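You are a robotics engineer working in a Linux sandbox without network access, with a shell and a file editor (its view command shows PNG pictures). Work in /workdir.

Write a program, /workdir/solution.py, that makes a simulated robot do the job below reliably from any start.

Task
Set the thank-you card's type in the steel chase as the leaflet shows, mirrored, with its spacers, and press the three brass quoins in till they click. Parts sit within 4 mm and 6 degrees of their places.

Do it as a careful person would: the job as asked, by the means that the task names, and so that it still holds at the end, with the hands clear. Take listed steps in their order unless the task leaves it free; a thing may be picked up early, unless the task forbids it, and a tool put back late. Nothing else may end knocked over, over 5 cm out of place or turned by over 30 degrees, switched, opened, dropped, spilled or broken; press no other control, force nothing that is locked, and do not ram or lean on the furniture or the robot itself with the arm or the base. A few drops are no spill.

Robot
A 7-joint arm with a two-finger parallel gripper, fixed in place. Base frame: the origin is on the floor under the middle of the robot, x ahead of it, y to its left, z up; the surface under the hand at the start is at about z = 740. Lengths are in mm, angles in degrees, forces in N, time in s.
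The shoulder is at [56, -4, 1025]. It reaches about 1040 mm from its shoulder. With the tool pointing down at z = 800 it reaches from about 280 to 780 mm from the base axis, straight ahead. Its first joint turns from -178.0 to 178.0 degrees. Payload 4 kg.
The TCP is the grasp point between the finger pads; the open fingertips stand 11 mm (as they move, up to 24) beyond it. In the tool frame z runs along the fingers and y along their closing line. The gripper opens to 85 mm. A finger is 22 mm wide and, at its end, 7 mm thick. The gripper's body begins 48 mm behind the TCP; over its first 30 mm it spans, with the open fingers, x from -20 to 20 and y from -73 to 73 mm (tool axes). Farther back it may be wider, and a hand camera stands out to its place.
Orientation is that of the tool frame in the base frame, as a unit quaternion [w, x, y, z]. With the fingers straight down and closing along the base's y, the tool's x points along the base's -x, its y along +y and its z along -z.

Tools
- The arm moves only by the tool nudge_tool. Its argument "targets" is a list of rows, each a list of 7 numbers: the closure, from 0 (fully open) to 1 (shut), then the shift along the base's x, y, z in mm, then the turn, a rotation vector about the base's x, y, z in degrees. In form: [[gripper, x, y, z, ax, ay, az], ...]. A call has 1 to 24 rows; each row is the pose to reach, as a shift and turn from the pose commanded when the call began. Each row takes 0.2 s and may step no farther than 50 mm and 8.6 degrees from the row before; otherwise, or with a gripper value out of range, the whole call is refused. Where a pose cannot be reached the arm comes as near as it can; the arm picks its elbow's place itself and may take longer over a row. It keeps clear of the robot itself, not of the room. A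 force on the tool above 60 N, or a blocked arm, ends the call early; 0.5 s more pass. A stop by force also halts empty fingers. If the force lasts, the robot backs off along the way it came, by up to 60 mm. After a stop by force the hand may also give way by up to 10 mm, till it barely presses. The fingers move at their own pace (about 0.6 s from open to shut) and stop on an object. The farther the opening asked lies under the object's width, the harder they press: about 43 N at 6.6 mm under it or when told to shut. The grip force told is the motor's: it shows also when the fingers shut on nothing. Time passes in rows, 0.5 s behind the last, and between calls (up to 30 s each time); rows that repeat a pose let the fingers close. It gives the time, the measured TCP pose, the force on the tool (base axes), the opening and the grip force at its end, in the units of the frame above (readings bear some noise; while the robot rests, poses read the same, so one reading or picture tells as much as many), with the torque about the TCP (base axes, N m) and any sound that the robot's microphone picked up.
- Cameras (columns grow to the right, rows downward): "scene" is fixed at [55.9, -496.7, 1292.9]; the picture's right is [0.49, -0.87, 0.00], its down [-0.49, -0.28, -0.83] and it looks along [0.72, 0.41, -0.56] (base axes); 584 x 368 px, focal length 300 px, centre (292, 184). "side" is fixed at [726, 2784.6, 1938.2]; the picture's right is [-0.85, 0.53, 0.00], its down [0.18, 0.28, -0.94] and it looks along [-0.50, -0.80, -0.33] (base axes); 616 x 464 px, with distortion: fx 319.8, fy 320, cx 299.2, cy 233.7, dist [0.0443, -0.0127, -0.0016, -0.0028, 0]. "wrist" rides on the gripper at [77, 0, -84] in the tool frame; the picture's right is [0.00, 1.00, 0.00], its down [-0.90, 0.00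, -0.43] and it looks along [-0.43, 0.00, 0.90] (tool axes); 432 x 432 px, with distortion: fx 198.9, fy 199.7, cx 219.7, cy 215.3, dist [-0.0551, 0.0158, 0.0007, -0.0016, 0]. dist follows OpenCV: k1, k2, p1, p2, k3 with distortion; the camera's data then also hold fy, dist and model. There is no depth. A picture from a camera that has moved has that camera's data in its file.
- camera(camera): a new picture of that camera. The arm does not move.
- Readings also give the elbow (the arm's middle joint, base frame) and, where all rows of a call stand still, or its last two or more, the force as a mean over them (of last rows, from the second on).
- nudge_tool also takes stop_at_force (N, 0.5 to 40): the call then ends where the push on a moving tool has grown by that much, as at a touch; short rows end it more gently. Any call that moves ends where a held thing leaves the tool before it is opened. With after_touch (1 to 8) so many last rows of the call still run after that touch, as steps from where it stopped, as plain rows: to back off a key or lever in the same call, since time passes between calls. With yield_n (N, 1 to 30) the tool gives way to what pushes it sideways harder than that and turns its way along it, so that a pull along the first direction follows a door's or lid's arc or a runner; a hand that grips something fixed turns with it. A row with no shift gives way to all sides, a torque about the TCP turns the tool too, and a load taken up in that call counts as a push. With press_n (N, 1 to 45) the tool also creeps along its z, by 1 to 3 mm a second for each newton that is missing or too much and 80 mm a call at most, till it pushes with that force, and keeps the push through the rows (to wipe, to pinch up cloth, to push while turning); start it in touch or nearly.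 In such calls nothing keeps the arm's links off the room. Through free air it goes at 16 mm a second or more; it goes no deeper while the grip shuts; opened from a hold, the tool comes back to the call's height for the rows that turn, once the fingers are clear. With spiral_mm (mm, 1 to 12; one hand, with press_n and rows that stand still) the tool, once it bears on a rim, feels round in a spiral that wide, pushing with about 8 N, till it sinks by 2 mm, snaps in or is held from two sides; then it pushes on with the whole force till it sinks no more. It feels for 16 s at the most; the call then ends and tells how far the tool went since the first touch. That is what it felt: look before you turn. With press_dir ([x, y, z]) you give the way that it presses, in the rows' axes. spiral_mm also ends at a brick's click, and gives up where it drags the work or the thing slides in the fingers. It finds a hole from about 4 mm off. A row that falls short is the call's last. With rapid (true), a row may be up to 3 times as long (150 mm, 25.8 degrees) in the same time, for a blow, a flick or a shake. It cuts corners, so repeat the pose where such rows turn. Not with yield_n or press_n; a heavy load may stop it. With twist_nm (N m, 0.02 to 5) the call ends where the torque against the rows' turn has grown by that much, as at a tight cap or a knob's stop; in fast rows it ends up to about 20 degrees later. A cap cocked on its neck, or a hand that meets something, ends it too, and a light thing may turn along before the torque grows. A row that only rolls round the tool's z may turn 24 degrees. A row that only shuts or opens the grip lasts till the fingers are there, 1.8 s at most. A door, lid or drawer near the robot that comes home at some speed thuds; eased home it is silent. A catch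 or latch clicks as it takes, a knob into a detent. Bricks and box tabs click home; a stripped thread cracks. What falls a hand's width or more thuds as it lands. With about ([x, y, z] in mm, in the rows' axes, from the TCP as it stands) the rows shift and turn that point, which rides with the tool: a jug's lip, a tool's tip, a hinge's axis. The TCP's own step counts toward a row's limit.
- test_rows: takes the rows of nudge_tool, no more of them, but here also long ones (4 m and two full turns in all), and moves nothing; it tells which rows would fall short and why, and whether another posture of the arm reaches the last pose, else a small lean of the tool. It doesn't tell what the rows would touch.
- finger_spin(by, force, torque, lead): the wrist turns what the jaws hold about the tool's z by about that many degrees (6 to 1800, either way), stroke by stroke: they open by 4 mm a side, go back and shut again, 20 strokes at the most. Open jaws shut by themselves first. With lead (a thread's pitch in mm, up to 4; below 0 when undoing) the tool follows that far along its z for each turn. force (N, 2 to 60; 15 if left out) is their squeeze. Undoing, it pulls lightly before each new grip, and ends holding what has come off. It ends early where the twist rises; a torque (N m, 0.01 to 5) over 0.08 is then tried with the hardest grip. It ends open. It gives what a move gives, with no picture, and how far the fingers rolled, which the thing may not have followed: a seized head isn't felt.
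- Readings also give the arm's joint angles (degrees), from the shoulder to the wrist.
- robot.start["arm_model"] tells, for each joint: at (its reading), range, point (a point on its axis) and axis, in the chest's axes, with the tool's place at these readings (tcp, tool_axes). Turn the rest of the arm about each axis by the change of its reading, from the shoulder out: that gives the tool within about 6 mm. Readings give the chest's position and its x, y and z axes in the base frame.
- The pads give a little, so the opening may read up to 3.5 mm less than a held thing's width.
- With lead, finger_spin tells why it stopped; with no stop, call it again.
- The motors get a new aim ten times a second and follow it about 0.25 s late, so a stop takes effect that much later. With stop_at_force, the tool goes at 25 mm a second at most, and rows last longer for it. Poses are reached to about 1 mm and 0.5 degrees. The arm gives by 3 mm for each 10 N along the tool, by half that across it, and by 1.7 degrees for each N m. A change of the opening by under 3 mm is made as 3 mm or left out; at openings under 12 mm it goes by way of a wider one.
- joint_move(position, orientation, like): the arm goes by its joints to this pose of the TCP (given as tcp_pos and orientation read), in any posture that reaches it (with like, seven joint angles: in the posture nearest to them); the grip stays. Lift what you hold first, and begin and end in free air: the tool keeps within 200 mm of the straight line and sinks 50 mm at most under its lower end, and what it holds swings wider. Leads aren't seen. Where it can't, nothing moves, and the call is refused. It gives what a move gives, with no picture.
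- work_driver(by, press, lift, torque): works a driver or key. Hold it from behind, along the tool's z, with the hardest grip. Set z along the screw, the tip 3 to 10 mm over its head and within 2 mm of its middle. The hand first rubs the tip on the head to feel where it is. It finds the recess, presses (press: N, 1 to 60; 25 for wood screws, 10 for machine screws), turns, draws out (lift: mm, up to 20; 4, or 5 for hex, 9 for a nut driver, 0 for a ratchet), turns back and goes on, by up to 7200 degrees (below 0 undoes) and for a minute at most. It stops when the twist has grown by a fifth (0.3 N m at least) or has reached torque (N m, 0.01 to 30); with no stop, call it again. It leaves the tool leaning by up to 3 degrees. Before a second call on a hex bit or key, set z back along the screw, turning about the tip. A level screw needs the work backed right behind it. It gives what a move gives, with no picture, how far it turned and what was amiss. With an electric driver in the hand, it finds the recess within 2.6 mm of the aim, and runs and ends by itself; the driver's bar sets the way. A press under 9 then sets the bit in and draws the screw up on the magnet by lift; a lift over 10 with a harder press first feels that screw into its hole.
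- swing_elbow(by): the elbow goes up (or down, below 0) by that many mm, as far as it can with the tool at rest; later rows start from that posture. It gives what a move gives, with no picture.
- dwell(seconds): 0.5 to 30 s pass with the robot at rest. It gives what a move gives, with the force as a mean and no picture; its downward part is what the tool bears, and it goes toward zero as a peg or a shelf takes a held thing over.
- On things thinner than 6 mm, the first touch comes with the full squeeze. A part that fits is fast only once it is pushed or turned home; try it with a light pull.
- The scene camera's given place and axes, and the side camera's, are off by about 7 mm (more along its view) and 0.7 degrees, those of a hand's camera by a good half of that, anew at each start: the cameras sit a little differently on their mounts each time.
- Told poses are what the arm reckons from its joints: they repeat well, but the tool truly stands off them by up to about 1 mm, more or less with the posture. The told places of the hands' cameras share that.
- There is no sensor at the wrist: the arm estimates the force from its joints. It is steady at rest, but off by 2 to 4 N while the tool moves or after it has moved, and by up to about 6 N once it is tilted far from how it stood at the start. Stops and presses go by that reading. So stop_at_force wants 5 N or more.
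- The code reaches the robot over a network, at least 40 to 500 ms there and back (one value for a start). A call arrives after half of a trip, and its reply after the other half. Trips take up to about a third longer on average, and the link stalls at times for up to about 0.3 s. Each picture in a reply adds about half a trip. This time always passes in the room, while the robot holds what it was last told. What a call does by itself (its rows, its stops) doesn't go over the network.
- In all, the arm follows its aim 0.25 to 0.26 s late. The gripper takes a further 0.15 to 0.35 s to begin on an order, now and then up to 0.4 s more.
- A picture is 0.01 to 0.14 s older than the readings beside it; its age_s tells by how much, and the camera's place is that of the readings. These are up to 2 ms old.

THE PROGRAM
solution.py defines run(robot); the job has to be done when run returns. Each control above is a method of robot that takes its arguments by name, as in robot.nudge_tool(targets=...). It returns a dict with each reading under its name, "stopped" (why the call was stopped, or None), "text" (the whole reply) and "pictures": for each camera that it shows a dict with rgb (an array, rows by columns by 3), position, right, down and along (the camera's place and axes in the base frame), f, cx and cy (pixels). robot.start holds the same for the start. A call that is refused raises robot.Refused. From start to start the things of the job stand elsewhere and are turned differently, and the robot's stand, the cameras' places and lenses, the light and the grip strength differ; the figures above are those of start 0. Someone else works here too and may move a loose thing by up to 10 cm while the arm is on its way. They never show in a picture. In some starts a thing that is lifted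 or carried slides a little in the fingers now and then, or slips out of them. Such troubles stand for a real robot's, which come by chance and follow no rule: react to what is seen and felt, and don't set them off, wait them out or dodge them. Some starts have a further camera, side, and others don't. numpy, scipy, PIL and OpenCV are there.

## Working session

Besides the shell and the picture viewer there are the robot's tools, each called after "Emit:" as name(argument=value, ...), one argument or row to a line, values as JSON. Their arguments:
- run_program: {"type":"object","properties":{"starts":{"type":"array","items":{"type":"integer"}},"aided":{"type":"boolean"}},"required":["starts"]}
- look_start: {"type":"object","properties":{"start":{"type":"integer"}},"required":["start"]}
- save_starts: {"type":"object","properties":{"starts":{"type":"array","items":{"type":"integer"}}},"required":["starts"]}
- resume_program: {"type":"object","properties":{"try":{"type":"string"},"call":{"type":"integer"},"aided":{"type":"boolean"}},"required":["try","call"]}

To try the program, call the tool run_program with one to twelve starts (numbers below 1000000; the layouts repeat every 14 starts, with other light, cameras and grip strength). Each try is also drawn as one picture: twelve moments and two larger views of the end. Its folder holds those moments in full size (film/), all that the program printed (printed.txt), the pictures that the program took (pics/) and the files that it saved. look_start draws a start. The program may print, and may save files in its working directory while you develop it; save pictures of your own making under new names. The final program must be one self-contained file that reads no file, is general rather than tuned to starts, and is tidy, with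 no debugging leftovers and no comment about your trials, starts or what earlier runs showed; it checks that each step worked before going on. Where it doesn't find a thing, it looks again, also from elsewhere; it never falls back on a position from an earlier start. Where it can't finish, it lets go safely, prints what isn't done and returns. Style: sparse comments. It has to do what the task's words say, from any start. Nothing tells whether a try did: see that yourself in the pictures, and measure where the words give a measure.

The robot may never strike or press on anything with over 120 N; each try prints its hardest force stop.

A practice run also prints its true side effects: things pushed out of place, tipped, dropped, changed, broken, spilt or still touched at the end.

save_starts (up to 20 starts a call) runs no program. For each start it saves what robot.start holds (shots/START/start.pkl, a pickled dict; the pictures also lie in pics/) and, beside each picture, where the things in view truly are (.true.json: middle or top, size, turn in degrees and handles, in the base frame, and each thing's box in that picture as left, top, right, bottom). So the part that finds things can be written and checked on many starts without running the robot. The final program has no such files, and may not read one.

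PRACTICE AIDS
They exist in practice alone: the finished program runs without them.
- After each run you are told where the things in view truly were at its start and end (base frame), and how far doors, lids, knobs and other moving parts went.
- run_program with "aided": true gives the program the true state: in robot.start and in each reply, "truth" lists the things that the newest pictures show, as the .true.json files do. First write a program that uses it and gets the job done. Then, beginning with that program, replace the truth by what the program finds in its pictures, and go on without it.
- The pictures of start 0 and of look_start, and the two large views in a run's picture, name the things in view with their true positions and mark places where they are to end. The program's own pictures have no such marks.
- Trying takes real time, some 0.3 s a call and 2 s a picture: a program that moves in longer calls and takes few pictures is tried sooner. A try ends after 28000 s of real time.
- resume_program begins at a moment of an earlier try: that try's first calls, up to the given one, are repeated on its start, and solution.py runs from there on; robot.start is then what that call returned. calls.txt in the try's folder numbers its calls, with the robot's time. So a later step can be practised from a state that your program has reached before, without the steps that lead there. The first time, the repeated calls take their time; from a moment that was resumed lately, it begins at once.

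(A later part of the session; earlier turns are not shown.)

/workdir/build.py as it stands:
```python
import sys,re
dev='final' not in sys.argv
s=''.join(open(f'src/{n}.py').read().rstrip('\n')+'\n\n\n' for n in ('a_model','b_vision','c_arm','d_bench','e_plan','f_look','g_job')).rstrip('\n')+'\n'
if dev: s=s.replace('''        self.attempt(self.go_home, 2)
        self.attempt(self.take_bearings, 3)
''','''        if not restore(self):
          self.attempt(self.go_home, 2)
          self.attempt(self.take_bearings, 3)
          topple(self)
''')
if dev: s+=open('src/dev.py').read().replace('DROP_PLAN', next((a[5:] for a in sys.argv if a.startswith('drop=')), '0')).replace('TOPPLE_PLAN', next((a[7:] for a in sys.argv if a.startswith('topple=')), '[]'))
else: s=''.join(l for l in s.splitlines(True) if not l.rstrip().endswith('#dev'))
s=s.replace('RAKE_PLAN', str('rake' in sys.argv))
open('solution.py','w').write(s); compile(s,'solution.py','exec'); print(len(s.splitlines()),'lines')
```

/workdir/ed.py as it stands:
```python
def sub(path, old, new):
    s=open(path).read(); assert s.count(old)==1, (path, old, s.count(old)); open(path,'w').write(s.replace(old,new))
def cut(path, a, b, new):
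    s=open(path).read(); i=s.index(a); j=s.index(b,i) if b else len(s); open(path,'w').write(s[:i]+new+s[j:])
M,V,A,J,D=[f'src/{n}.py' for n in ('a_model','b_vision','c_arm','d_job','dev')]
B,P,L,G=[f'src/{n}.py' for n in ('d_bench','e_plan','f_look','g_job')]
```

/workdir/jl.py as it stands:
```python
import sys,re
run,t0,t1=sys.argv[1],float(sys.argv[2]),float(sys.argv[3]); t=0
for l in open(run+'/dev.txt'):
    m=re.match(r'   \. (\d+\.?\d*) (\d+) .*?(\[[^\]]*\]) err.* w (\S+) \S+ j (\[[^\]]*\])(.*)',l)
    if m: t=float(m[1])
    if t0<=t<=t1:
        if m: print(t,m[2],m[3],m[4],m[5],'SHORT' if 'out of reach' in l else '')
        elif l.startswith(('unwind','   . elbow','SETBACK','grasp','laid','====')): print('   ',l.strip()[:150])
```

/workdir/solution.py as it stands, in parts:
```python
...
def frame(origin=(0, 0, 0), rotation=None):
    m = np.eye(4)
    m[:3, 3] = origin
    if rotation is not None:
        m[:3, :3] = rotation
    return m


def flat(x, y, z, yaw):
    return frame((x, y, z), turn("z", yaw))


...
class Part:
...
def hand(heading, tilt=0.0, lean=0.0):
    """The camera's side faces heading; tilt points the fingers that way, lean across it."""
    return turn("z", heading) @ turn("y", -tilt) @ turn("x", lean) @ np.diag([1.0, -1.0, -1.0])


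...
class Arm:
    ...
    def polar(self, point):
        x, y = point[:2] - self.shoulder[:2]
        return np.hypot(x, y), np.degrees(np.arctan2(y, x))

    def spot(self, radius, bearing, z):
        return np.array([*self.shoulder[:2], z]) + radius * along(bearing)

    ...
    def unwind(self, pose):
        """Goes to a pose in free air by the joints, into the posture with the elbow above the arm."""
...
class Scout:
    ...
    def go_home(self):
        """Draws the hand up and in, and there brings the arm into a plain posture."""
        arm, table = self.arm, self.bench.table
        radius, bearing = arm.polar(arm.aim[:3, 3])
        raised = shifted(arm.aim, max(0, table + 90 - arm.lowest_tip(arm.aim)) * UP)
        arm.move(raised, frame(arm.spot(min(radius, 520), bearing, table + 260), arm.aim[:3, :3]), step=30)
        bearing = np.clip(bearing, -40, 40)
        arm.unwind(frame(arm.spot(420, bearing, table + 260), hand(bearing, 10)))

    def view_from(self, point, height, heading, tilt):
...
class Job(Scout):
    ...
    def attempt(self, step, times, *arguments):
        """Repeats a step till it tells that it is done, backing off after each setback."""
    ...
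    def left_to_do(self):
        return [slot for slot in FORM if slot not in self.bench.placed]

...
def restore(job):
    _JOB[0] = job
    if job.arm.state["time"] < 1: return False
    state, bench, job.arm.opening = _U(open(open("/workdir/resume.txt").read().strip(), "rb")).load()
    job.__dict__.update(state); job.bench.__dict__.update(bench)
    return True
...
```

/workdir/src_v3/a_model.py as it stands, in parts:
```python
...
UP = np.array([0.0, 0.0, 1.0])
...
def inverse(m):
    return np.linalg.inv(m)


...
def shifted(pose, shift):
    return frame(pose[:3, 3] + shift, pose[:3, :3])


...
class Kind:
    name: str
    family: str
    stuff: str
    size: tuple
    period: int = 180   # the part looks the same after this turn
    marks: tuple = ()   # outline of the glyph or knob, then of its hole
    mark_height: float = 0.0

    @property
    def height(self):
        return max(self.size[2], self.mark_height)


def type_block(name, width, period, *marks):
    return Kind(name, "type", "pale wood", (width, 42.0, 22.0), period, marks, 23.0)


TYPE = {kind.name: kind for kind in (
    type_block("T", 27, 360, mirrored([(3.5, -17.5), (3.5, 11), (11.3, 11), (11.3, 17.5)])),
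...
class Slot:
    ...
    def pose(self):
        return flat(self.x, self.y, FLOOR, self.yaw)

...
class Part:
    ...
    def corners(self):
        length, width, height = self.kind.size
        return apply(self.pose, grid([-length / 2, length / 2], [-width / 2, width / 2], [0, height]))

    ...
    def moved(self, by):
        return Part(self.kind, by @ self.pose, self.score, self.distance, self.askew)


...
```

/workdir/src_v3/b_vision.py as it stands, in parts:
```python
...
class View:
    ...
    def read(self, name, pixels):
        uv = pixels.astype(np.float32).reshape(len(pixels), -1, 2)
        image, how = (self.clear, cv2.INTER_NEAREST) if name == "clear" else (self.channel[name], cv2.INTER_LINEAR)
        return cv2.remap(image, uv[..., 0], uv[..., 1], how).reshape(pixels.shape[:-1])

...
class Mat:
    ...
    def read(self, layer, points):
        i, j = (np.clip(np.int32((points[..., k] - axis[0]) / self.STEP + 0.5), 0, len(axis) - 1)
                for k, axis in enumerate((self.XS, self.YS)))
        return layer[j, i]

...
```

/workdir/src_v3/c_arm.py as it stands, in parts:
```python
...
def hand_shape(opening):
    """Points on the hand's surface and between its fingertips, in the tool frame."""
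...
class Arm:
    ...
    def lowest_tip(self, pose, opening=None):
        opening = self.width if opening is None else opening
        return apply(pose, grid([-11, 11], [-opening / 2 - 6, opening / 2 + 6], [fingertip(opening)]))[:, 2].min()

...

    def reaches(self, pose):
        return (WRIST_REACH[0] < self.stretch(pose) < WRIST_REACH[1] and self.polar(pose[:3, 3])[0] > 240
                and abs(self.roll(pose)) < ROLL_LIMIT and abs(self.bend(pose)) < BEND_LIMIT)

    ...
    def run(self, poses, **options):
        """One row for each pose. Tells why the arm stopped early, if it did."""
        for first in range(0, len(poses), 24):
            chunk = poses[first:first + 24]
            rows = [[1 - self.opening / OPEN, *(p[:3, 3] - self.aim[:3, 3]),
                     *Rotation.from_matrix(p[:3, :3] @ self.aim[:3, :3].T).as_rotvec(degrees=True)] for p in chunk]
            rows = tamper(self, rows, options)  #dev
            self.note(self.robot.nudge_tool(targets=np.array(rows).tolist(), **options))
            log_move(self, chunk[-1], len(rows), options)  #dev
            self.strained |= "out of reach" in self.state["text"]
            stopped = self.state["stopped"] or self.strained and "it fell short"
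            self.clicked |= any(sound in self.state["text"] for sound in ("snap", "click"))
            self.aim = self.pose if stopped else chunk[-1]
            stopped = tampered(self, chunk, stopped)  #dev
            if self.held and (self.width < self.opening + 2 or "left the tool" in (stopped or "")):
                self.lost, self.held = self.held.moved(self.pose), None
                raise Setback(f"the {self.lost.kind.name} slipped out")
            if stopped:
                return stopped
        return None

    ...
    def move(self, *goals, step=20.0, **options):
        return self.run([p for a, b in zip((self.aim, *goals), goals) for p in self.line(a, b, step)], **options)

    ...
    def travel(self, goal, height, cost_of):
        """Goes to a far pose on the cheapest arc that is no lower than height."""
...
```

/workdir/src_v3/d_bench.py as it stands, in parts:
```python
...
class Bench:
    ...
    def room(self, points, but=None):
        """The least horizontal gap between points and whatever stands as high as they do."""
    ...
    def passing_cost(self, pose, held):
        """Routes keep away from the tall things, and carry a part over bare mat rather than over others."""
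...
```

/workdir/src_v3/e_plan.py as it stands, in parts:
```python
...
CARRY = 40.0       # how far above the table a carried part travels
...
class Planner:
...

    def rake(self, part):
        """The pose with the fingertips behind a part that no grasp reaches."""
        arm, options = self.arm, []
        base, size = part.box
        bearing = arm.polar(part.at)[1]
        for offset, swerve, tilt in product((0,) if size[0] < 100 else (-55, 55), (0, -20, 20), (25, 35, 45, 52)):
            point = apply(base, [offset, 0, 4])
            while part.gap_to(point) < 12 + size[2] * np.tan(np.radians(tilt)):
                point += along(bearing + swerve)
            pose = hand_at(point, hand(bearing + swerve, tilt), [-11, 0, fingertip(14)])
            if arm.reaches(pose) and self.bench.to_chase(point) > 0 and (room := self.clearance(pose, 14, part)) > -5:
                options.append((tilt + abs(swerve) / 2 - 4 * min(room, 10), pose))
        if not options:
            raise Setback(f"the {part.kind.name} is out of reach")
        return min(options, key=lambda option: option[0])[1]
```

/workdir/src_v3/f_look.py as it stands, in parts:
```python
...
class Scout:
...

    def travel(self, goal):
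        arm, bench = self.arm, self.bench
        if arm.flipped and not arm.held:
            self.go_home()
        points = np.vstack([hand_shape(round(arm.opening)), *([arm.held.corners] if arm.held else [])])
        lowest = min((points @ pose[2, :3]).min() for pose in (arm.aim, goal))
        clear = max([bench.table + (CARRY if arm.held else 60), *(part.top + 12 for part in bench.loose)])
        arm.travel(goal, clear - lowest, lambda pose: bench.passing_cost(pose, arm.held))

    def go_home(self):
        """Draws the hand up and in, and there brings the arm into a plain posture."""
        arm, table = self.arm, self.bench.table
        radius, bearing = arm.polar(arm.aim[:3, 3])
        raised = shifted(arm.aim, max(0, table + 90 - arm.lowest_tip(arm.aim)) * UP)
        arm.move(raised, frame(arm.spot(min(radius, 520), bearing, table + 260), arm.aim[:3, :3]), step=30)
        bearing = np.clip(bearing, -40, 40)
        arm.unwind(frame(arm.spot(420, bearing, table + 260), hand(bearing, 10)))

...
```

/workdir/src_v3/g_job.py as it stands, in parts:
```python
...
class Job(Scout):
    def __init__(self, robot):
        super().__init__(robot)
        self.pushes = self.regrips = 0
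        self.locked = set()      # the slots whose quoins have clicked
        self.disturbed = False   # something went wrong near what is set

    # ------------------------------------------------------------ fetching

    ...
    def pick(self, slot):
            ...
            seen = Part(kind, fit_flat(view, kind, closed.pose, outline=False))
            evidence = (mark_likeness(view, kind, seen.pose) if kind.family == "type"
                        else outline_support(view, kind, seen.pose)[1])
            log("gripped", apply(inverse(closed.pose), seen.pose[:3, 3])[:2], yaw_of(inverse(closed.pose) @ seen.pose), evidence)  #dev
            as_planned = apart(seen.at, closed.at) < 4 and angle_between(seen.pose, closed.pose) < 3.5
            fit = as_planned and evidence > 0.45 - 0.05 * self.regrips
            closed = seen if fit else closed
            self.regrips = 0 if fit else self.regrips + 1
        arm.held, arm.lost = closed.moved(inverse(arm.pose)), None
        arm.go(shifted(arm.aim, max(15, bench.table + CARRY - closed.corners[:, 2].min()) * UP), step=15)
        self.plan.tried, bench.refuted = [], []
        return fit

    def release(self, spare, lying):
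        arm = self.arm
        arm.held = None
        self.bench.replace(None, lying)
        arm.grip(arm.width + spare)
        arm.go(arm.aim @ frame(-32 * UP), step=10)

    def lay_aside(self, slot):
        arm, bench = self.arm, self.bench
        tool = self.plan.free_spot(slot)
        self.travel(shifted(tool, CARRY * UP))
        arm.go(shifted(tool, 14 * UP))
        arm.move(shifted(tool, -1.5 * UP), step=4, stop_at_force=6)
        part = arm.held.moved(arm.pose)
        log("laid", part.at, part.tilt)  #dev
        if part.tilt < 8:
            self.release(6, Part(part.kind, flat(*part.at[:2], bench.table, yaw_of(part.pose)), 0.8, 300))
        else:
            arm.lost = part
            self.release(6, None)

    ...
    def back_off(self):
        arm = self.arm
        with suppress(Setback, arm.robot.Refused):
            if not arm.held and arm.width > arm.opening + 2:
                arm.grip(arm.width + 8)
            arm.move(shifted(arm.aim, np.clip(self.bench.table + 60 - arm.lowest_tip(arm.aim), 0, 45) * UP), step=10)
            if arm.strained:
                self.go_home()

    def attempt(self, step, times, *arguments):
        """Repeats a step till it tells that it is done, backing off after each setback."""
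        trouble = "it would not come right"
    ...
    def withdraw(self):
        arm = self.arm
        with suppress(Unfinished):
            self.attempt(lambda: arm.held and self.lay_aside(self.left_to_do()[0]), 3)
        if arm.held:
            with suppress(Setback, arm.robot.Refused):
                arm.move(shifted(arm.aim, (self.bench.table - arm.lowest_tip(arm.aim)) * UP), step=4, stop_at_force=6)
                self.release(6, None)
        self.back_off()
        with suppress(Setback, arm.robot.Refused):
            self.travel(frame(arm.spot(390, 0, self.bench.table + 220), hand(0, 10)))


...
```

```bash
cd /workdir && python3 jl.py runs/029_start59 640 745 | grep -v "^    grasp" | awk 'NR<60' | cut -c1-110; grep -A4 "SETBACK 848" runs/029_start59/dev.txt | cut -c1-300; echo; python3 - <<'E'
import re,glob
for f in sorted(glob.glob('/workdir/runs/02[689]*/dev.txt')):
    J=[[int(float(x)) for x in m.split()] for m in re.findall(r' j \[([^\]]*)\]',open(f).read())]
    print(f.split('/')[-2], 'minj2',min(j[1] for j in J),'max|j3|',max(abs(j[2]) for j in J),'max|j5|',max(abs(j[4]) for j in J),'minj6',min(j[5] for j in J), 'unwinds',open(f).read().count('unwind'),'elbows',open(f).read().count('elbow')//2)
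E
```

```text
640.8 7 [351.1 -15.7 865.2] 13.9 [-20 14 -20 133 10 30 -10] 
642.8 3 [375.5 93.2 853.3] 13.9 [18 15 -5 137 29 16 -53] 
644.8 4 [432.4 25 886.5] 13.9 [-13 30 -23 103 11 60 -17] 
646.6 3 [412.6 -89.1 878.9] 13.9 [-28 26 -20 110 12 52 -2] 
648.4 3 [333.6 -124.9 859.2] 13.9 [-49 15 -24 136 6 22 18] 
650.5 4 [305.8 -13.3 940.4] 13.9 [-45 -10 -34 137 -12 39 16] 
    ===== O 650.5
653.4 4 [446.3 9.2 875.6] 13.9 [-23 27 -33 112 20 46 -25] 
656.3 3 [456.5 -3 809.2] 85.2 [-8 35 -22 114 36 40 -37] 
657.2 2 [456.5 -3 788.2] 85.2 [-8 38 -21 115 39 37 -40] 
658.8 5 [456.5 -3 779.2] 85.2 [-7 39 -20 115 40 36 -42] 
660.3 5 [456.9 -14.7 779.2] 85.2 [-8 39 -20 115 40 36 -40] 
662.1 6 [456.7 -8.2 794.2] 85.2 [-9 37 -21 115 38 38 -39] 
664.0 3 [446.1 8.4 875.6] 85.2 [-23 28 -34 112 22 46 -20] 
    ===== narrow pale spacer 664
667.1 4 [525.6 151.6 844] 30.7 [-3 42 -34 93 28 54 -23] 
669.6 3 [447.9 126.8 853.3] 13.9 [-5 25 -30 124 36 22 -34] 
671.7 3 [413.7 231.4 853.3] 13.9 [18 26 -24 121 39 26 -54] 
673.7 4 [491.4 188.4 886.5] 13.9 [7 42 -28 83 17 71 -19] 
675.5 3 [514.1 74.8 878.9] 13.9 [-7 38 -27 91 18 62 -7] 
677.9 4 [472 19 849] 13.9 [-30 27 -35 128 42 13 -22] 
681.0 5 [328.2 87.7 941.6] 13.9 [-63 -8 -72 131 -14 40 18] 
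    . elbow [-62.8 -7.6 -71.8 131.4 -13.5 40.1 18.3] [327.7 88.3 941]
    . elbow [-62.8 -7.3 -71.9 131.3 -13.4 40.1 18.1] [328 88.1 941.1]
687.0 6 [524.8 150.3 845] 30.7 [-135 -46 -129 94 -40 60 39] 
688.2 3 [524.8 150.3 791.5] 30.7 [-136 -51 -132 96 -45 54 42] 
689.9 6 [524.8 150.3 770] 30.7 [-138 -52 -134 97 -46 52 43] 
691.6 1 [524.8 150.3 770] 15.2 [-138 -52 -134 97 -46 52 43] 
    SETBACK 691.6 the narrow pale spacer lies on its side
692.7 1 [524.8 150.3 770] 23.2 [-138 -52 -134 97 -46 52 43] 
695.0 5 [524.8 150.3 815] 23.2 [-136 -48 -131 95 -43 57 41] 
    . elbow [-135.7 -48.5 -130.8 95.1 -42.6 56.7 40.9] [524.3 149.1 814.7]
    . elbow [-157.7 -39.9 -168.5 96 -10.2 45 14.8] [524.4 149.1 814.9]
699.2 7 [350.9 -15.8 865.2] 13.9 [-150 -17 -134 132 -25 34 33] 
    . elbow [-150.4 -17.4 -133.7 132.3 -24.9 34 32.6] [350.1 -16.7 865.1]
    . elbow [-160.4 -15.1 -146.6 132.4 -16.9 32.2 23.8] [349.9 -16.8 865.1]
702.2 3 [375.4 93.1 853.3] 13.9 [-130 -18 -141 137 -27 16 8] 
    . elbow [-130.4 -18.5 -140.8 136.6 -26.6 16 8.3] [374.9 92.8 852.5]
    . elbow [-145.2 -16 -158.6 137.1 -4.3 13.8 -14] [374.9 92.2 852.9]
706.0 5 [552.8 161 854] 29.1 [-148 -42 -151 86 -22 58 24] 
707.3 4 [552.8 161 791.5] 28.8 [-145 -49 -146 89 -32 52 31] 
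708.7 4 [552.8 161 779] 28.8 [-145 -50 -147 90 -33 50 31] 
710.0 1 [552.8 161 779] 14.9 [-145 -50 -147 90 -33 50 31] 
711.2 3 [552.8 161 816.5] 14.9 [-144 -47 -144 89 -31 55 30] 
    . elbow [-143.9 -46.9 -144.3 88.6 -31.3 54.9 30.2] [552.3 159.9 816.6]
    . elbow [-153 -43.6 -160.5 88.9 -17.3 50.5 19.4] [552.7 160.3 816.6]
715.6 11 [561.4 226.5 807.7] 14.9 [-111 -77 -127 65 2 71 -19] 
716.5 2 [561.4 226.5 781.7] 14.9 [-111 -79 -127 64 1 70 -20] 
717.9 4 [561.4 226.5 766.2] 14.9 [-112 -81 -127 64 0 70 -21] 
    laid [541.86 194.57 752.03] 32.77
719.0 1 [561.4 226.5 766.2] 20.5 [-111 -81 -127 64 0 70 -21] 
720.4 4 [551.3 251.3 783.7] 20.8 [-110 -80 -127 60 0 74 -21] 
    . elbow [-110.2 -80.1 -127 60.5 0 74.3 -20.7] [551 250.9 783.2]
    . elbow [-126.9 -70.9 -170.9 61.6 41.2 81.7 -45] [551.1 250.6 783.1]
725.5 10 [465.6 163.8 853.3] 13.6 [-159 -24 -176 120 -7 21 11] 
    . elbow [-159 -24.3 -176.1 120.3 -7.3 20.6 10.7] [464.4 162.6 853.5]
    . elbow [-159.2 -24.3 -176.3 120.2 -7.4 20.7 10.9] [464.5 162.8 853.4]
728.1 2 [541.5 194.4 844] 30.7 [-154 -40 -169 88 -9 53 10] 
729.8 3 [541.6 194.5 791.5] 30.4 [-149 -46 -161 90 -19 47 18] 
SETBACK 848.4 the arm stopped: it fell short 
   . 850 1  [629.8 -139.9 853.4] err [0 0.1 -0.1] 0 F [0.4 -0.5 0.3] w 24.5 0.2 j [-157 -74 -85 89 -86 86 54] mean force: [0.37, -0.55, 0.23]
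   . 850.8 1  [629.8 -139.8 853.3] err [-0.1 0 0] 0 F [0.3 -0.6 0.3] w 24.5 0.1 j [-157 -74 -85 89 -86 86 54] mean force: [0.38, -0.53, 0.32]
   . 852.7 7  [564.9 -123.9 1000.6] err [0.4 0.5 0.6] 0.16 F [0.3 -0.1 -0.9] w 24.5 0 j [-152 -61 -73 90 -72 96 54] 
unwind [467.5 -99.8 1000.1] [-4 10.9 12.1 104.3 -3.3 55 3.7] None

026_start34 minj2 6 max|j3| 49 max|j5| 38 minj6 3 unwinds 1 elbows 1
026_start35 minj2 6 max|j3| 54 max|j5| 45 minj6 6 unwinds 1 elbows 1
026_start36 minj2 6 max|j3| 61 max|j5| 45 minj6 6 unwinds 1 elbows 7
026_start37 minj2 6 max|j3| 76 max|j5| 51 minj6 14 unwinds 1 elbows 5
026_start38 minj2 6 max|j3| 64 max|j5| 52 minj6 14 unwinds 1 elbows 5
026_start39 minj2 -8 max|j3| 45 max|j5| 43 minj6 12 unwinds 1 elbows 2
026_start40 minj2 -7 max|j3| 61 max|j5| 55 minj6 13 unwinds 1 elbows 5
026_start41 minj2 6 max|j3| 73 max|j5| 48 minj6 7 unwinds 1 elbows 5
026_start43 minj2 6 max|j3| 63 max|j5| 41 minj6 14 unwinds 1 elbows 1
026_start44 minj2 6 max|j3| 70 max|j5| 57 minj6 13 unwinds 1 elbows 3
026_start45 minj2 6 max|j3| 52 max|j5| 45 minj6 2 unwinds 1 elbows 3
026_start46 minj2 6 max|j3| 51 max|j5| 42 minj6 14 unwinds 1 elbows 5
028_start47 minj2 6 max|j3| 39 max|j5| 33 minj6 14 unwinds 1 elbows 0
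028_start48 minj2 6 max|j3| 60 max|j5| 53 minj6 4 unwinds 1 elbows 2
028_start49 minj2 6 max|j3| 55 max|j5| 48 minj6 6 unwinds 1 elbows 1
028_start50 minj2 6 max|j3| 56 max|j5| 55 minj6 12 unwinds 1 elbows 3
028_start51 minj2 6 max|j3| 64 max|j5| 54 minj6 13 unwinds 1 elbows 7
028_start52 minj2 6 max|j3| 68 max|j5| 44 minj6 5 unwinds 1 elbows 5
028_start53 minj2 6 max|j3| 53 max|j5| 39 minj6 14 unwinds 1 elbows 1
028_start54 minj2 -6 max|j3| 49 max|j5| 40 minj6 12 unwinds 1 elbows 3
028_start55 minj2 6 max|j3| 70 max|j5| 41 minj6 9 unwinds 1 elbows 4
028_start56 minj2 6 max|j3| 46 max|j5| 48 minj6 11 unwinds 1 elbows 3
028_start57 minj2 6 max|j3| 63 max|j5| 40 minj6 14 unwinds 1 elbows 1
028_start58 minj2 6 max|j3| 67 max|j5| 59 minj6 4 unwinds 1 elbows 7
029_start59 minj2 -82 max|j3| 176 max|j5| 89 minj6 3 unwinds 2 elbows 32
029_start60 minj2 -8 max|j3| 59 max|j5| 50 minj6 12 unwinds 1 elbows 7
029_start61 minj2 -8 max|j3| 122 max|j5| 145 minj6 -118 unwinds 2 elbows 25
029_start62 minj2 -7 max|j3| 63 max|j5| 54 minj6 4 unwinds 1 elbows 3
029_start63 minj2 -7 max|j3| 53 max|j5| 50 minj6 6 unwinds 1 elbows 2
029_start64 minj2 -9 max|j3| 55 max|j5| 55 minj6 8 unwinds 1 elbows 5
029_start65 minj2 -6 max|j3| 63 max|j5| 58 minj6 14 unwinds 1 elbows 6
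029_start66 minj2 4 max|j3| 65 max|j5| 44 minj6 14 unwinds 1 elbows 6
```

```bash
cd /workdir && awk '$2>=563 && $2<=572' runs/029_start61/calls.txt; awk '$2>=810 && $2<=815' runs/029_start59/calls.txt; python3 jl.py runs/029_start61 660 700 | cut -c1-120; python3 build.py && cat >> solution.py <<'E'


def run(robot):
    arm = Arm(robot); arm.opening = arm.width - 7
    print(arm.state["joint angles"], arm.state["tcp_pos"])
    radius, bearing = arm.polar(arm.aim[:3, 3])
    for height, r, roll, tilt in product((260, 360, 150), (420, 550), (0, 90, -90), (10,)):
        try:
            arm.unwind(frame(arm.spot(r, bearing, 740 + height), hand(bearing + roll, tilt)))
            print("OK", height, r, roll, arm.state["joint angles"], arm.width, arm.state["time"]); return
        except robot.Refused as e:
            print(height, r, roll, str(e)[:330] if (r, roll) == (420, 0) else str(e)[:60])
E
```

```text
352 563.9 s nudge_tool
353 568.5 s nudge_tool
354 569.5 s nudge_tool
355 571.0 s nudge_tool
558 810.6 s nudge_tool
559 811.8 s swing_elbow
560 812.9 s nudge_tool
561 813.8 s nudge_tool
562 814.5 s nudge_tool
660.1 5 [458.3 -41.3 812.5] 42 [-44 98 -116 112 -93 -117 175] 
    SETBACK 660.1 the arm stopped: it fell short
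661.6 1 [457.5 -42.1 822.4] 42 [-43 97 -117 112 -94 -117 175] 
663.9 7 [458 -41.3 1000.3] 42 [-43 84 -121 106 -105 -117 175] SHORT
669.3 24 [457.2 -39.9 817.3] 42 [-44 95 -114 112 -94 -114 175] 
670.4 1 [457.7 -40.2 817.8] 48 [-44 95 -114 112 -94 -114 175] 
671.8 4 [457.5 -40.3 849.9] 48 [-44 90 -115 111 -99 -114 175] 
672.5 1 [457.2 -40 849.9] 48 [-44 90 -115 111 -99 -114 175] 
674.1 6 [457.2 -40 1000.3] 48 [-43 81 -122 104 -108 -118 176] SHORT
    unwind [477.6 -41.8 1000.2] [1.4 10.7 8.9 104.4 -2.4 54.7 2.8] None
689.7 2 [450 -0.1 960.3] 48 [5 10 6 113 -1 47 1] 
2140 lines
```

Emit:
resume_program(
  try="029_start61",
  call=355,
)

```text
start 61: the program ran to its end; ended at 572 s after 18 calls; force stops 0; side effects: wj type is still touched; picture: runs/030_start61/film.png
truly, at the start (base frame, mm): steel chase middle [636.0, 14.0, 749.0], turned -84.0 degrees; wide dark spacer middle [618.0, -292.0, 747.0], turned 1.0 degrees; narrow dark spacer middle [696.0, -237.0, 747.0], turned -171.0 degrees; wide pale spacer middle [571.0, -485.0, 747.0], turned -165.0 degrees; letter t type middle [721.0, 204.0, 752.0], turned 44.0 degrees; letter h type middle [621.0, 419.0, 752.0], turned 137.0 degrees; letter a type middle [582.0, 303.0, 752.0], turned 23.0 degrees; letter n type middle [448.0, 29.0, 752.0], turned -33.0 degrees; letter k type middle [725.0, 270.0, 752.0], turned -142.0 degrees; narrow pale spacer middle [385.0, -28.0, 747.0], turned -82.0 degrees; heart ornament middle [372.0, 205.0, 752.0], turned 13.0 degrees; letter y type middle [684.0, 349.0, 752.0], turned -8.0 degrees; letter o type middle [627.0, 208.0, 752.0], turned -176.0 degrees; letter u type middle [440.0, 93.0, 752.0], turned 87.0 degrees; heart ornament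 middle [357.0, 369.0, 752.0], turned -101.0 degrees; narrow pale spacer middle [493.0, -362.0, 747.0], turned -24.0 degrees
truly, at the end (base frame, mm): steel chase middle [636.0, 14.0, 749.0], turned -84.0 degrees; wide dark spacer middle [628.0, 106.0, 751.0], turned 6.0 degrees; narrow dark spacer middle [657.0, -154.0, 747.0], turned -166.0 degrees; wide pale spacer middle [703.0, 25.0, 751.0], turned 96.0 degrees; letter t type middle [671.0, -40.0, 756.0], turned -84.0 degrees; letter h type middle [668.0, -11.0, 756.0], turned 96.0 degrees; letter a type middle [665.0, 22.0, 756.0], turned -84.0 degrees; letter n type middle [662.0, 53.0, 756.0], turned -84.0 degrees; letter k type middle [659.0, 82.0, 756.0], turned -84.0 degrees; narrow pale spacer middle [636.0, 18.0, 751.0], turned -84.0 degrees; heart ornament middle [600.0, 76.0, 756.0], turned -85.0 degrees; letter y type middle [487.0, -31.0, 920.0], turned -121.0 degrees; letter o type middle [605.0, 16.0, 756.0], turned 96.0 degrees; letter u type middle [602.0, 47.0, 756.0], turned -84.0 degrees; heart ornament middle [357.0, 369.0, 752.0], turned -101.0 degrees; narrow pale spacer middle [493.0, -361.0, 747.0], turned -24.0 degrees
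[-40.3, 80.6, -119.9, 98.2, -104.9, -117.5, 175.2] [486.8, -30.6, 940.9]
260 420 0 it found no way there; nothing moved
260 420 90 it found no way there; nothing moved
260 420 -90 it found no way there; nothing moved
260 550 0 it found no way there; nothing moved
260 550 90 it found no way there; nothing moved
260 550 -90 it found no way there; nothing moved
360 420 0 it found no way there; nothing moved
360 420 90 it found no way there; nothing moved
360 420 -90 it found no way there; nothing moved
360 550 0 it found no way there; nothing moved
360 550 90 it found no way there; nothing moved
360 550 -90 it found no way there; nothing moved
150 420 0 it found no way there; nothing moved
150 420 90 it found no way there; nothing moved
150 420 -90 it found no way there; nothing moved
150 550 0 it found no way there; nothing moved
150 550 90 it found no way there; nothing moved
150 550 -90 it found no way there; nothing moved
```

Emit:
resume_program(
  try="029_start59",
  call=562,
)

```text
start 59: the program ran to its end; ended at 815 s after 18 calls; force stops 0; side effects: wj spacer right is still touched; picture: runs/031_start59/film.png
truly, at the start (base frame, mm): steel chase middle [452.0, -22.0, 749.0], turned -178.0 degrees; wide dark spacer middle [579.0, -302.0, 747.0], turned -11.0 degrees; narrow dark spacer middle [712.0, -150.0, 747.0], turned 3.0 degrees; wide pale spacer middle [772.0, -399.0, 747.0], turned 33.0 degrees; letter t type middle [754.0, 113.0, 752.0], turned 108.0 degrees; letter h type middle [599.0, 272.0, 752.0], turned -109.0 degrees; letter a type middle [801.0, -2.0, 752.0], turned 140.0 degrees; letter n type middle [788.0, 180.0, 752.0], turned -151.0 degrees; letter k type middle [510.0, 161.0, 752.0], turned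 -83.0 degrees; narrow pale spacer middle [607.0, -216.0, 747.0], turned 9.0 degrees; heart ornament middle [582.0, 156.0, 752.0], turned -58.0 degrees; letter y type middle [585.0, 437.0, 752.0], turned 122.0 degrees; letter o type middle [443.0, 374.0, 752.0], turned 93.0 degrees; letter u type middle [440.0, 472.0, 752.0], turned 68.0 degrees; heart ornament middle [414.0, 273.0, 752.0], turned -152.0 degrees; narrow pale spacer middle [590.0, -399.0, 747.0], turned 8.0 degrees
truly, at the end (base frame, mm): steel chase middle [452.0, -22.0, 749.0], turned -178.0 degrees; wide dark spacer middle [544.0, -19.0, 751.0], turned -88.0 degrees; narrow dark spacer middle [721.0, -145.0, 811.0], turned -1.0 degrees; wide pale spacer middle [458.0, -89.0, 751.0], turned 2.0 degrees; letter t type middle [396.0, -53.0, 756.0], turned -178.0 degrees; letter h type middle [425.0, -52.0, 756.0], turned -178.0 degrees; letter a type middle [457.0, -51.0, 756.0], turned -178.0 degrees; letter n type middle [489.0, -50.0, 756.0], turned -178.0 degrees; letter k type middle [518.0, -49.0, 756.0], turned -178.0 degrees; narrow pale spacer middle [456.0, -22.0, 751.0], turned 2.0 degrees; heart ornament middle [394.0, 6.0, 756.0], turned -178.0 degrees; letter y type middle [425.0, 7.0, 756.0], turned -178.0 degrees; letter o type middle [457.0, 8.0, 756.0], turned 2.0 degrees; letter u type middle [487.0, 9.0, 756.0], turned -178.0 degrees; heart ornament middle [516.0, 10.0, 756.0], turned -178.0 degrees; narrow pale spacer middle [453.0, 37.0, 751.0], turned 2.0 degrees
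[-175.5, -79.2, -88.3, 41.3, -84.0, 99.1, 36.7] [720.4, -144.5, 832.3]
260 420 0 it found no way there; nothing moved
260 420 90 it found no way there; nothing moved
260 420 -90 it found no way there; nothing moved
260 550 0 it found no way there; nothing moved
260 550 90 it found no way there; nothing moved
260 550 -90 it found no way there; nothing moved
360 420 0 it found no way there; nothing moved
360 420 90 it found no way there; nothing moved
360 420 -90 it found no way there; nothing moved
360 550 0 it found no way there; nothing moved
360 550 90 it found no way there; nothing moved
360 550 -90 it found no way there; nothing moved
150 420 0 it found no way there; nothing moved
150 420 90 it found no way there; nothing moved
150 420 -90 it found no way there; nothing moved
150 550 0 it found no way there; nothing moved
150 550 90 it found no way there; nothing moved
150 550 -90 it found no way there; nothing moved
```

```bash
cd /workdir && python3 - <<'E'
from ed import *
cut(A,'''    @property
    def flipped(self):''','''    def reaches(self''','''    @property
    def twisted(self):
        """Whether the shoulder or the wrist has turned over, which leaves the joints little room."""
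        return abs(self.state["joint angles"][2]) > 85 or abs(self.state["joint angles"][4]) > 110

    @property
    def flipped(self):
        return self.twisted or self.state["joint angles"][5] < 4

''')
sub(A,'''            self.strained |= "out of reach" in self.state["text"]
            stopped = self.state["stopped"] or self.strained and "it fell short"
''','''            short = "out of reach" in self.state["text"]
            self.strained |= short
            stopped = self.state["stopped"] or short and "it fell short"
''')
cut(L,'''    def travel(self, goal):''','''    def go_home(self)''','''    def travel(self, goal):
        """An empty hand that arrives with the arm twisted comes a second time, out of a plain posture."""
        arm, bench = self.arm, self.bench
        points = np.vstack([hand_shape(round(arm.opening)), *([arm.held.corners] if arm.held else [])])
        clear = max([bench.table + (CARRY if arm.held else 60), *(part.top + 12 for part in bench.loose)])
        for _ in range(2):
            if arm.flipped and not arm.held:
                self.go_home()
            lowest = min((points @ pose[2, :3]).min() for pose in (arm.aim, goal))
            arm.travel(goal, clear - lowest, lambda pose: bench.passing_cost(pose, arm.held))
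            if arm.held or not arm.twisted:
                return

''')
sub(G,'''        self.disturbed = False   # something went wrong near what is set
''','''        self.disturbed = False   # something went wrong near what is set
        self.taken_from = None   # the tool's pose at the last grip
''')
sub(G,'''        arm.held, arm.lost = closed.moved(inverse(arm.pose)), None
''','''        arm.held, arm.lost, self.taken_from = closed.moved(inverse(arm.pose)), None, arm.aim
''')
sub(G,'''    def rake(self, part):''','''    def put_back(self):
        """Sets the held part down where it was taken up, or as near to there as the arm gets."""
        arm = self.arm
        with suppress(Setback, arm.robot.Refused):
            self.travel(shifted(self.taken_from, CARRY * UP))
        if arm.held:
            foot = min(arm.held.moved(arm.aim).corners[:, 2].min(), arm.lowest_tip(arm.aim))
            arm.move(shifted(arm.aim, (self.bench.table - 1.5 - foot) * UP), step=4, stop_at_force=6)
            arm.lost = arm.held.moved(arm.pose)
            self.release(6, None)

    def rake(self, part):''')
sub(G,'''            if arm.strained:
                self.go_home()
''','''            if arm.strained:
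                if arm.held and arm.flipped:
                    self.put_back()
                self.go_home()
''')
sub(G,'''                arm.move(shifted(arm.aim, (self.bench.table - arm.lowest_tip(arm.aim)) * UP), step=4, stop_at_force=6)
                self.release(6, None)
''','''                self.put_back()
''')
sub(G,'''        arm.move(shifted(tool, -1.5 * UP), step=4, stop_at_force=6)
        part''','''        arm.move(shifted(tool, -1.5 * UP), step=4, stop_at_force=6)
        part''')
E
grep -n "strained" src/*.py; grep checkpoint runs/029_start61/dev.txt | tail -1; grep checkpoint runs/029_start59/dev.txt | sed -n 13,18p; awk '$2>=549 && $2<=558' runs/029_start61/calls.txt;  awk '$2>=676 && $2<=688' runs/029_start59/calls.txt
```

```text
src/c_arm.py:57:        self.clicked = self.strained = False
src/c_arm.py:131:        self.aim, self.strained = self.pose, False
src/c_arm.py:151:            self.strained |= short
src/c_arm.py:211:            self.strained = True
src/g_job.py:329:            if arm.strained:
   . checkpoint ck11 432.8
   . checkpoint ck12 546.5
   . checkpoint ck13 571.1
   . checkpoint ck12 650.5
   . checkpoint ck13 664
   . checkpoint ck14 798.7
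   . checkpoint ck15 918.1
343 549.0 s nudge_tool
344 550.4 s nudge_tool
345 553.5 s swing_elbow
346 557.2 s nudge_tool
347 557.7 s camera
456 676.0 s camera
457 677.9 s nudge_tool
458 678.3 s camera
459 681.0 s nudge_tool
460 681.4 s camera
461 683.6 s swing_elbow
462 687.0 s nudge_tool
```

```bash
cd /workdir && python3 - <<'E'
from ed import *
sub(L,'''        arm.unwind(frame(arm.spot(420, bearing, table + 260), hand(bearing, 10)))
''','''        for radius, height in (420, 260), (520, 360):
            with suppress(arm.robot.Refused):
                return arm.unwind(frame(arm.spot(radius, bearing, table + height), hand(bearing, 10)))
''')
E
echo /workdir/runs/029_start61/ck11.pkl > resume.txt; python3 build.py && cat >> solution.py <<'E'


def run(robot):
    job = Job(robot); restore(job); arm = job.arm
    slot = job.left_to_do()[0]
    job.bench.loose = [p for p in job.bench.loose if p.kind is not slot.kind]
    arm.opening = 35; job.taken_from = shifted(arm.aim, -40 * UP)
    arm.held = Part(slot.kind, flat(457.8, -66.5, job.bench.table, 150.9)).moved(inverse(job.taken_from))
    with suppress(Unfinished):
        job.attempt(job.insert, 1, slot)
    job.attempt(job.advance, 20, slot)
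    print(slot.kind.name, "set", arm.state["time"])
E
```

```text
2165 lines
```

Emit:
resume_program(
  try="029_start61",
  call=352,
)

```text
start 61: the program ran to its end; ended at 622 s after 30 calls; force stops 0; side effects: none; picture: runs/032_start61/film.png
truly, at the start (base frame, mm): steel chase middle [636.0, 14.0, 749.0], turned -84.0 degrees; wide dark spacer middle [618.0, -292.0, 747.0], turned 1.0 degrees; narrow dark spacer middle [696.0, -237.0, 747.0], turned -171.0 degrees; wide pale spacer middle [571.0, -485.0, 747.0], turned -165.0 degrees; letter t type middle [721.0, 204.0, 752.0], turned 44.0 degrees; letter h type middle [621.0, 419.0, 752.0], turned 137.0 degrees; letter a type middle [582.0, 303.0, 752.0], turned 23.0 degrees; letter n type middle [448.0, 29.0, 752.0], turned -33.0 degrees; letter k type middle [725.0, 270.0, 752.0], turned -142.0 degrees; narrow pale spacer middle [385.0, -28.0, 747.0], turned -82.0 degrees; heart ornament middle [372.0, 205.0, 752.0], turned 13.0 degrees; letter y type middle [684.0, 349.0, 752.0], turned -8.0 degrees; letter o type middle [627.0, 208.0, 752.0], turned -176.0 degrees; letter u type middle [440.0, 93.0, 752.0], turned 87.0 degrees; heart ornament middle [357.0, 369.0, 752.0], turned -101.0 degrees; narrow pale spacer middle [493.0, -362.0, 747.0], turned -24.0 degrees
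truly, at the end (base frame, mm): steel chase middle [636.0, 14.0, 749.0], turned -84.0 degrees; wide dark spacer middle [628.0, 106.0, 751.0], turned 6.0 degrees; narrow dark spacer middle [657.0, -154.0, 747.0], turned -166.0 degrees; wide pale spacer middle [703.0, 25.0, 751.0], turned 96.0 degrees; letter t type middle [671.0, -40.0, 756.0], turned -84.0 degrees; letter h type middle [668.0, -11.0, 756.0], turned 96.0 degrees; letter a type middle [665.0, 22.0, 756.0], turned -84.0 degrees; letter n type middle [662.0, 53.0, 756.0], turned -84.0 degrees; letter k type middle [659.0, 82.0, 756.0], turned -84.0 degrees; narrow pale spacer middle [636.0, 18.0, 751.0], turned -84.0 degrees; heart ornament middle [600.0, 76.0, 756.0], turned -85.0 degrees; letter y type middle [609.0, -14.0, 756.0], turned -85.0 degrees; letter o type middle [605.0, 18.0, 756.0], turned 95.0 degrees; letter u type middle [602.0, 47.0, 756.0], turned -85.0 degrees; heart ornament middle [357.0, 369.0, 752.0], turned -101.0 degrees; narrow pale spacer middle [493.0, -361.0, 747.0], turned -24.0 degrees
setback 568.6 the arm stopped: it fell short
Y set 621.5
```

```bash
cd /workdir && python3 jl.py runs/032_start61 0 9999 | cut -c1-130
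```

```text
568.6 21 [604 -21.7 812.9] 42 [-40 98 -116 106 -90 -118 175] SHORT
    SETBACK 568.6 the arm stopped: it fell short
569.3 1 [488.5 -34.2 822.6] 42 [-41 96 -115 106 -92 -116 175] 
    . elbow [-40.9 95.7 -115.3 106 -91.6 -116.1 175.2] [488.2 -34.5 822]
    . elbow [-41.3 94.8 -114.2 106 -92.2 -114.9 175.2] [487.9 -34.5 822.3]
573.8 15 [457.2 -66.6 813.1] 42 [-53 80 -97 112 -102 -92 92] 
576.8 11 [457.2 -66.6 771.4] 42 [-53 84 -93 113 -97 -90 91] 
578.3 1 [456.9 -66.7 772.9] 48 [-53 84 -93 113 -97 -90 91] 
579.6 4 [456.9 -66.7 804.9] 48 [-53 81 -96 112 -101 -92 91] 
581.7 7 [456.9 -66.7 1000.3] 48 [-55 58 -105 96 -124 -100 103] 
    unwind [473.9 -69.4 1000.2] [-20.9 11.9 -13.3 103.3 3.3 55.3 -2.7] None
596.0 5 [358.2 -50 864.9] 14 [-19 14 -12 131 6 30 -7] 
598.8 5 [554.2 12.2 853] 14 [-6 31 -11 109 14 26 -13] 
    grasp Y [456.97 -66.57] 151.34 tilt 0 score 0.97 exact True cost 5.41 tilt 0 roll -19.15 skew 0 w 42 open 56 room 47.64
600.9 5 [457 -66.6 847.4] 56.8 [-14 28 -5 112 4 40 -23] 
    grasp Y [456.82 -66.52] 151.41 tilt 0 score 0.97 exact True cost 4.86 tilt 0 roll -19.09 skew 0 w 42 open 56 room 47.82
602.6 3 [456.8 -66.5 789.4] 56.8 [-13 35 -4 114 5 31 -24] 
604.1 5 [456.8 -66.5 772.4] 56.8 [-12 38 -4 115 5 28 -24] 
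606.0 1 [456.8 -66.5 772.4] 42 [-12 38 -4 115 5 28 -24] 
607.6 3 [456.9 -66.7 812.3] 42 [-13 32 -4 113 4 35 -23] 
612.6 21 [603.4 -21 812] 42 [-22 52 -37 83 35 57 72] 
613.8 1 [606.3 -17.8 800.9] 42 [-22 53 -37 83 35 56 71] 
615.8 7 [606.3 -17.8 782.7] 42 [-21 54 -36 83 36 54 71] 
616.9 3 [610.1 -13.2 782.7] 42 [-21 55 -36 82 36 54 70] 
617.6 1 [609.2 -14.3 782.7] 42 [-21 55 -36 82 36 54 71] 
618.8 1 [609.2 -14.3 782.7] 48 [-21 55 -36 82 36 54 71] 
620.2 4 [609.2 -14.4 814.7] 48 [-22 52 -38 81 35 59 71] 
621.5 3 [609.8 -24.9 875.3] 48 [-24 48 -41 78 32 66 75] 
```

```bash
cd /workdir && python3 build.py && cat >> solution.py <<'E'


def run(robot):
    job = Job(robot); restore(job); arm = job.arm
    slot = job.left_to_do()[0]
    job.bench.loose = [p for p in job.bench.loose if p.kind is not slot.kind]
    job.bench.loose.append(Part(slot.kind, flat(453.54, -69.82, job.bench.table, 149.83), 0.8, 300))
    job.attempt(job.advance, 20, slot)
    print(slot.kind.name, "set", arm.state["time"])
E
```

```text
2165 lines
```

Emit:
resume_program(
  try="029_start61",
  call=344,
)

```text
start 61: the program ran to its end; ended at 595 s after 21 calls; force stops 0; side effects: none; picture: runs/033_start61/film.png
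truly, at the start (base frame, mm): steel chase middle [636.0, 14.0, 749.0], turned -84.0 degrees; wide dark spacer middle [618.0, -292.0, 747.0], turned 1.0 degrees; narrow dark spacer middle [696.0, -237.0, 747.0], turned -171.0 degrees; wide pale spacer middle [571.0, -485.0, 747.0], turned -165.0 degrees; letter t type middle [721.0, 204.0, 752.0], turned 44.0 degrees; letter h type middle [621.0, 419.0, 752.0], turned 137.0 degrees; letter a type middle [582.0, 303.0, 752.0], turned 23.0 degrees; letter n type middle [448.0, 29.0, 752.0], turned -33.0 degrees; letter k type middle [725.0, 270.0, 752.0], turned -142.0 degrees; narrow pale spacer middle [385.0, -28.0, 747.0], turned -82.0 degrees; heart ornament middle [372.0, 205.0, 752.0], turned 13.0 degrees; letter y type middle [684.0, 349.0, 752.0], turned -8.0 degrees; letter o type middle [627.0, 208.0, 752.0], turned -176.0 degrees; letter u type middle [440.0, 93.0, 752.0], turned 87.0 degrees; heart ornament middle [357.0, 369.0, 752.0], turned -101.0 degrees; narrow pale spacer middle [493.0, -362.0, 747.0], turned -24.0 degrees
truly, at the end (base frame, mm): steel chase middle [636.0, 14.0, 749.0], turned -84.0 degrees; wide dark spacer middle [628.0, 106.0, 751.0], turned 6.0 degrees; narrow dark spacer middle [657.0, -154.0, 747.0], turned -166.0 degrees; wide pale spacer middle [703.0, 25.0, 751.0], turned 96.0 degrees; letter t type middle [671.0, -40.0, 756.0], turned -84.0 degrees; letter h type middle [668.0, -11.0, 756.0], turned 96.0 degrees; letter a type middle [665.0, 22.0, 756.0], turned -84.0 degrees; letter n type middle [662.0, 53.0, 756.0], turned -84.0 degrees; letter k type middle [659.0, 82.0, 756.0], turned -84.0 degrees; narrow pale spacer middle [636.0, 18.0, 751.0], turned -84.0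 degrees; heart ornament middle [600.0, 76.0, 756.0], turned -85.0 degrees; letter y type middle [609.0, -15.0, 756.0], turned -84.0 degrees; letter o type middle [605.0, 18.0, 756.0], turned 95.0 degrees; letter u type middle [602.0, 47.0, 756.0], turned -85.0 degrees; heart ornament middle [357.0, 369.0, 752.0], turned -101.0 degrees; narrow pale spacer middle [493.0, -361.0, 747.0], turned -24.0 degrees
Y set 594.7
```

```bash
cd /workdir && python3 jl.py runs/033_start61 0 9999 | cut -c1-130 | head -14; python3 build.py drop=0.15
```

```text
    grasp Y [453.54 -69.82] 149.83 tilt 0 score 0.8 exact True cost 6.55 tilt 0 roll -20.12 skew 0 w 42 open 56 room 50.99
    . elbow [-86.8 73.3 -55.5 113.3 5.9 31.7 105.1] [437.3 -97.6 781.6]
    . elbow [-60.3 55.2 -12.6 114.2 -54.4 50.4 161.3] [437.2 -97.6 781.4]
557.1 15 [453.5 -69.8 847.4] 56.4 [-41 36 -45 111 -145 -47 126] 
559.0 7 [453.5 -69.8 1000.3] 56.4 [-50 24 -56 97 -159 -70 139] 
    unwind [473.1 -73.2 1000.4] [-22.4 11.9 -14.5 103.3 3.8 55.4 -3.3] None
573.8 4 [453.5 -69.8 847.4] 56.4 [-15 28 -7 112 6 40 -26] 
    grasp Y [457.47 -66.2] 151.04 tilt 0 score 0.97 exact True cost 4.88 tilt 0 roll -19.52 skew 0 w 42 open 56 room 47.29
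575.5 3 [457.5 -66.2 789.4] 56.4 [-14 35 -6 114 7 31 -26] 
577.1 5 [457.5 -66.2 772.4] 56.4 [-14 38 -6 115 8 28 -27] 
578.8 1 [457.5 -66.2 772.4] 42 [-14 38 -6 115 8 28 -27] 
580.5 3 [457.6 -66.4 812.3] 42 [-15 32 -7 113 6 35 -26] 
585.3 21 [603.7 -20.3 812] 42 [-24 53 -40 83 37 58 70] 
586.5 1 [606.2 -17.2 801] 42 [-23 54 -39 82 37 57 70] 
2165 lines
```

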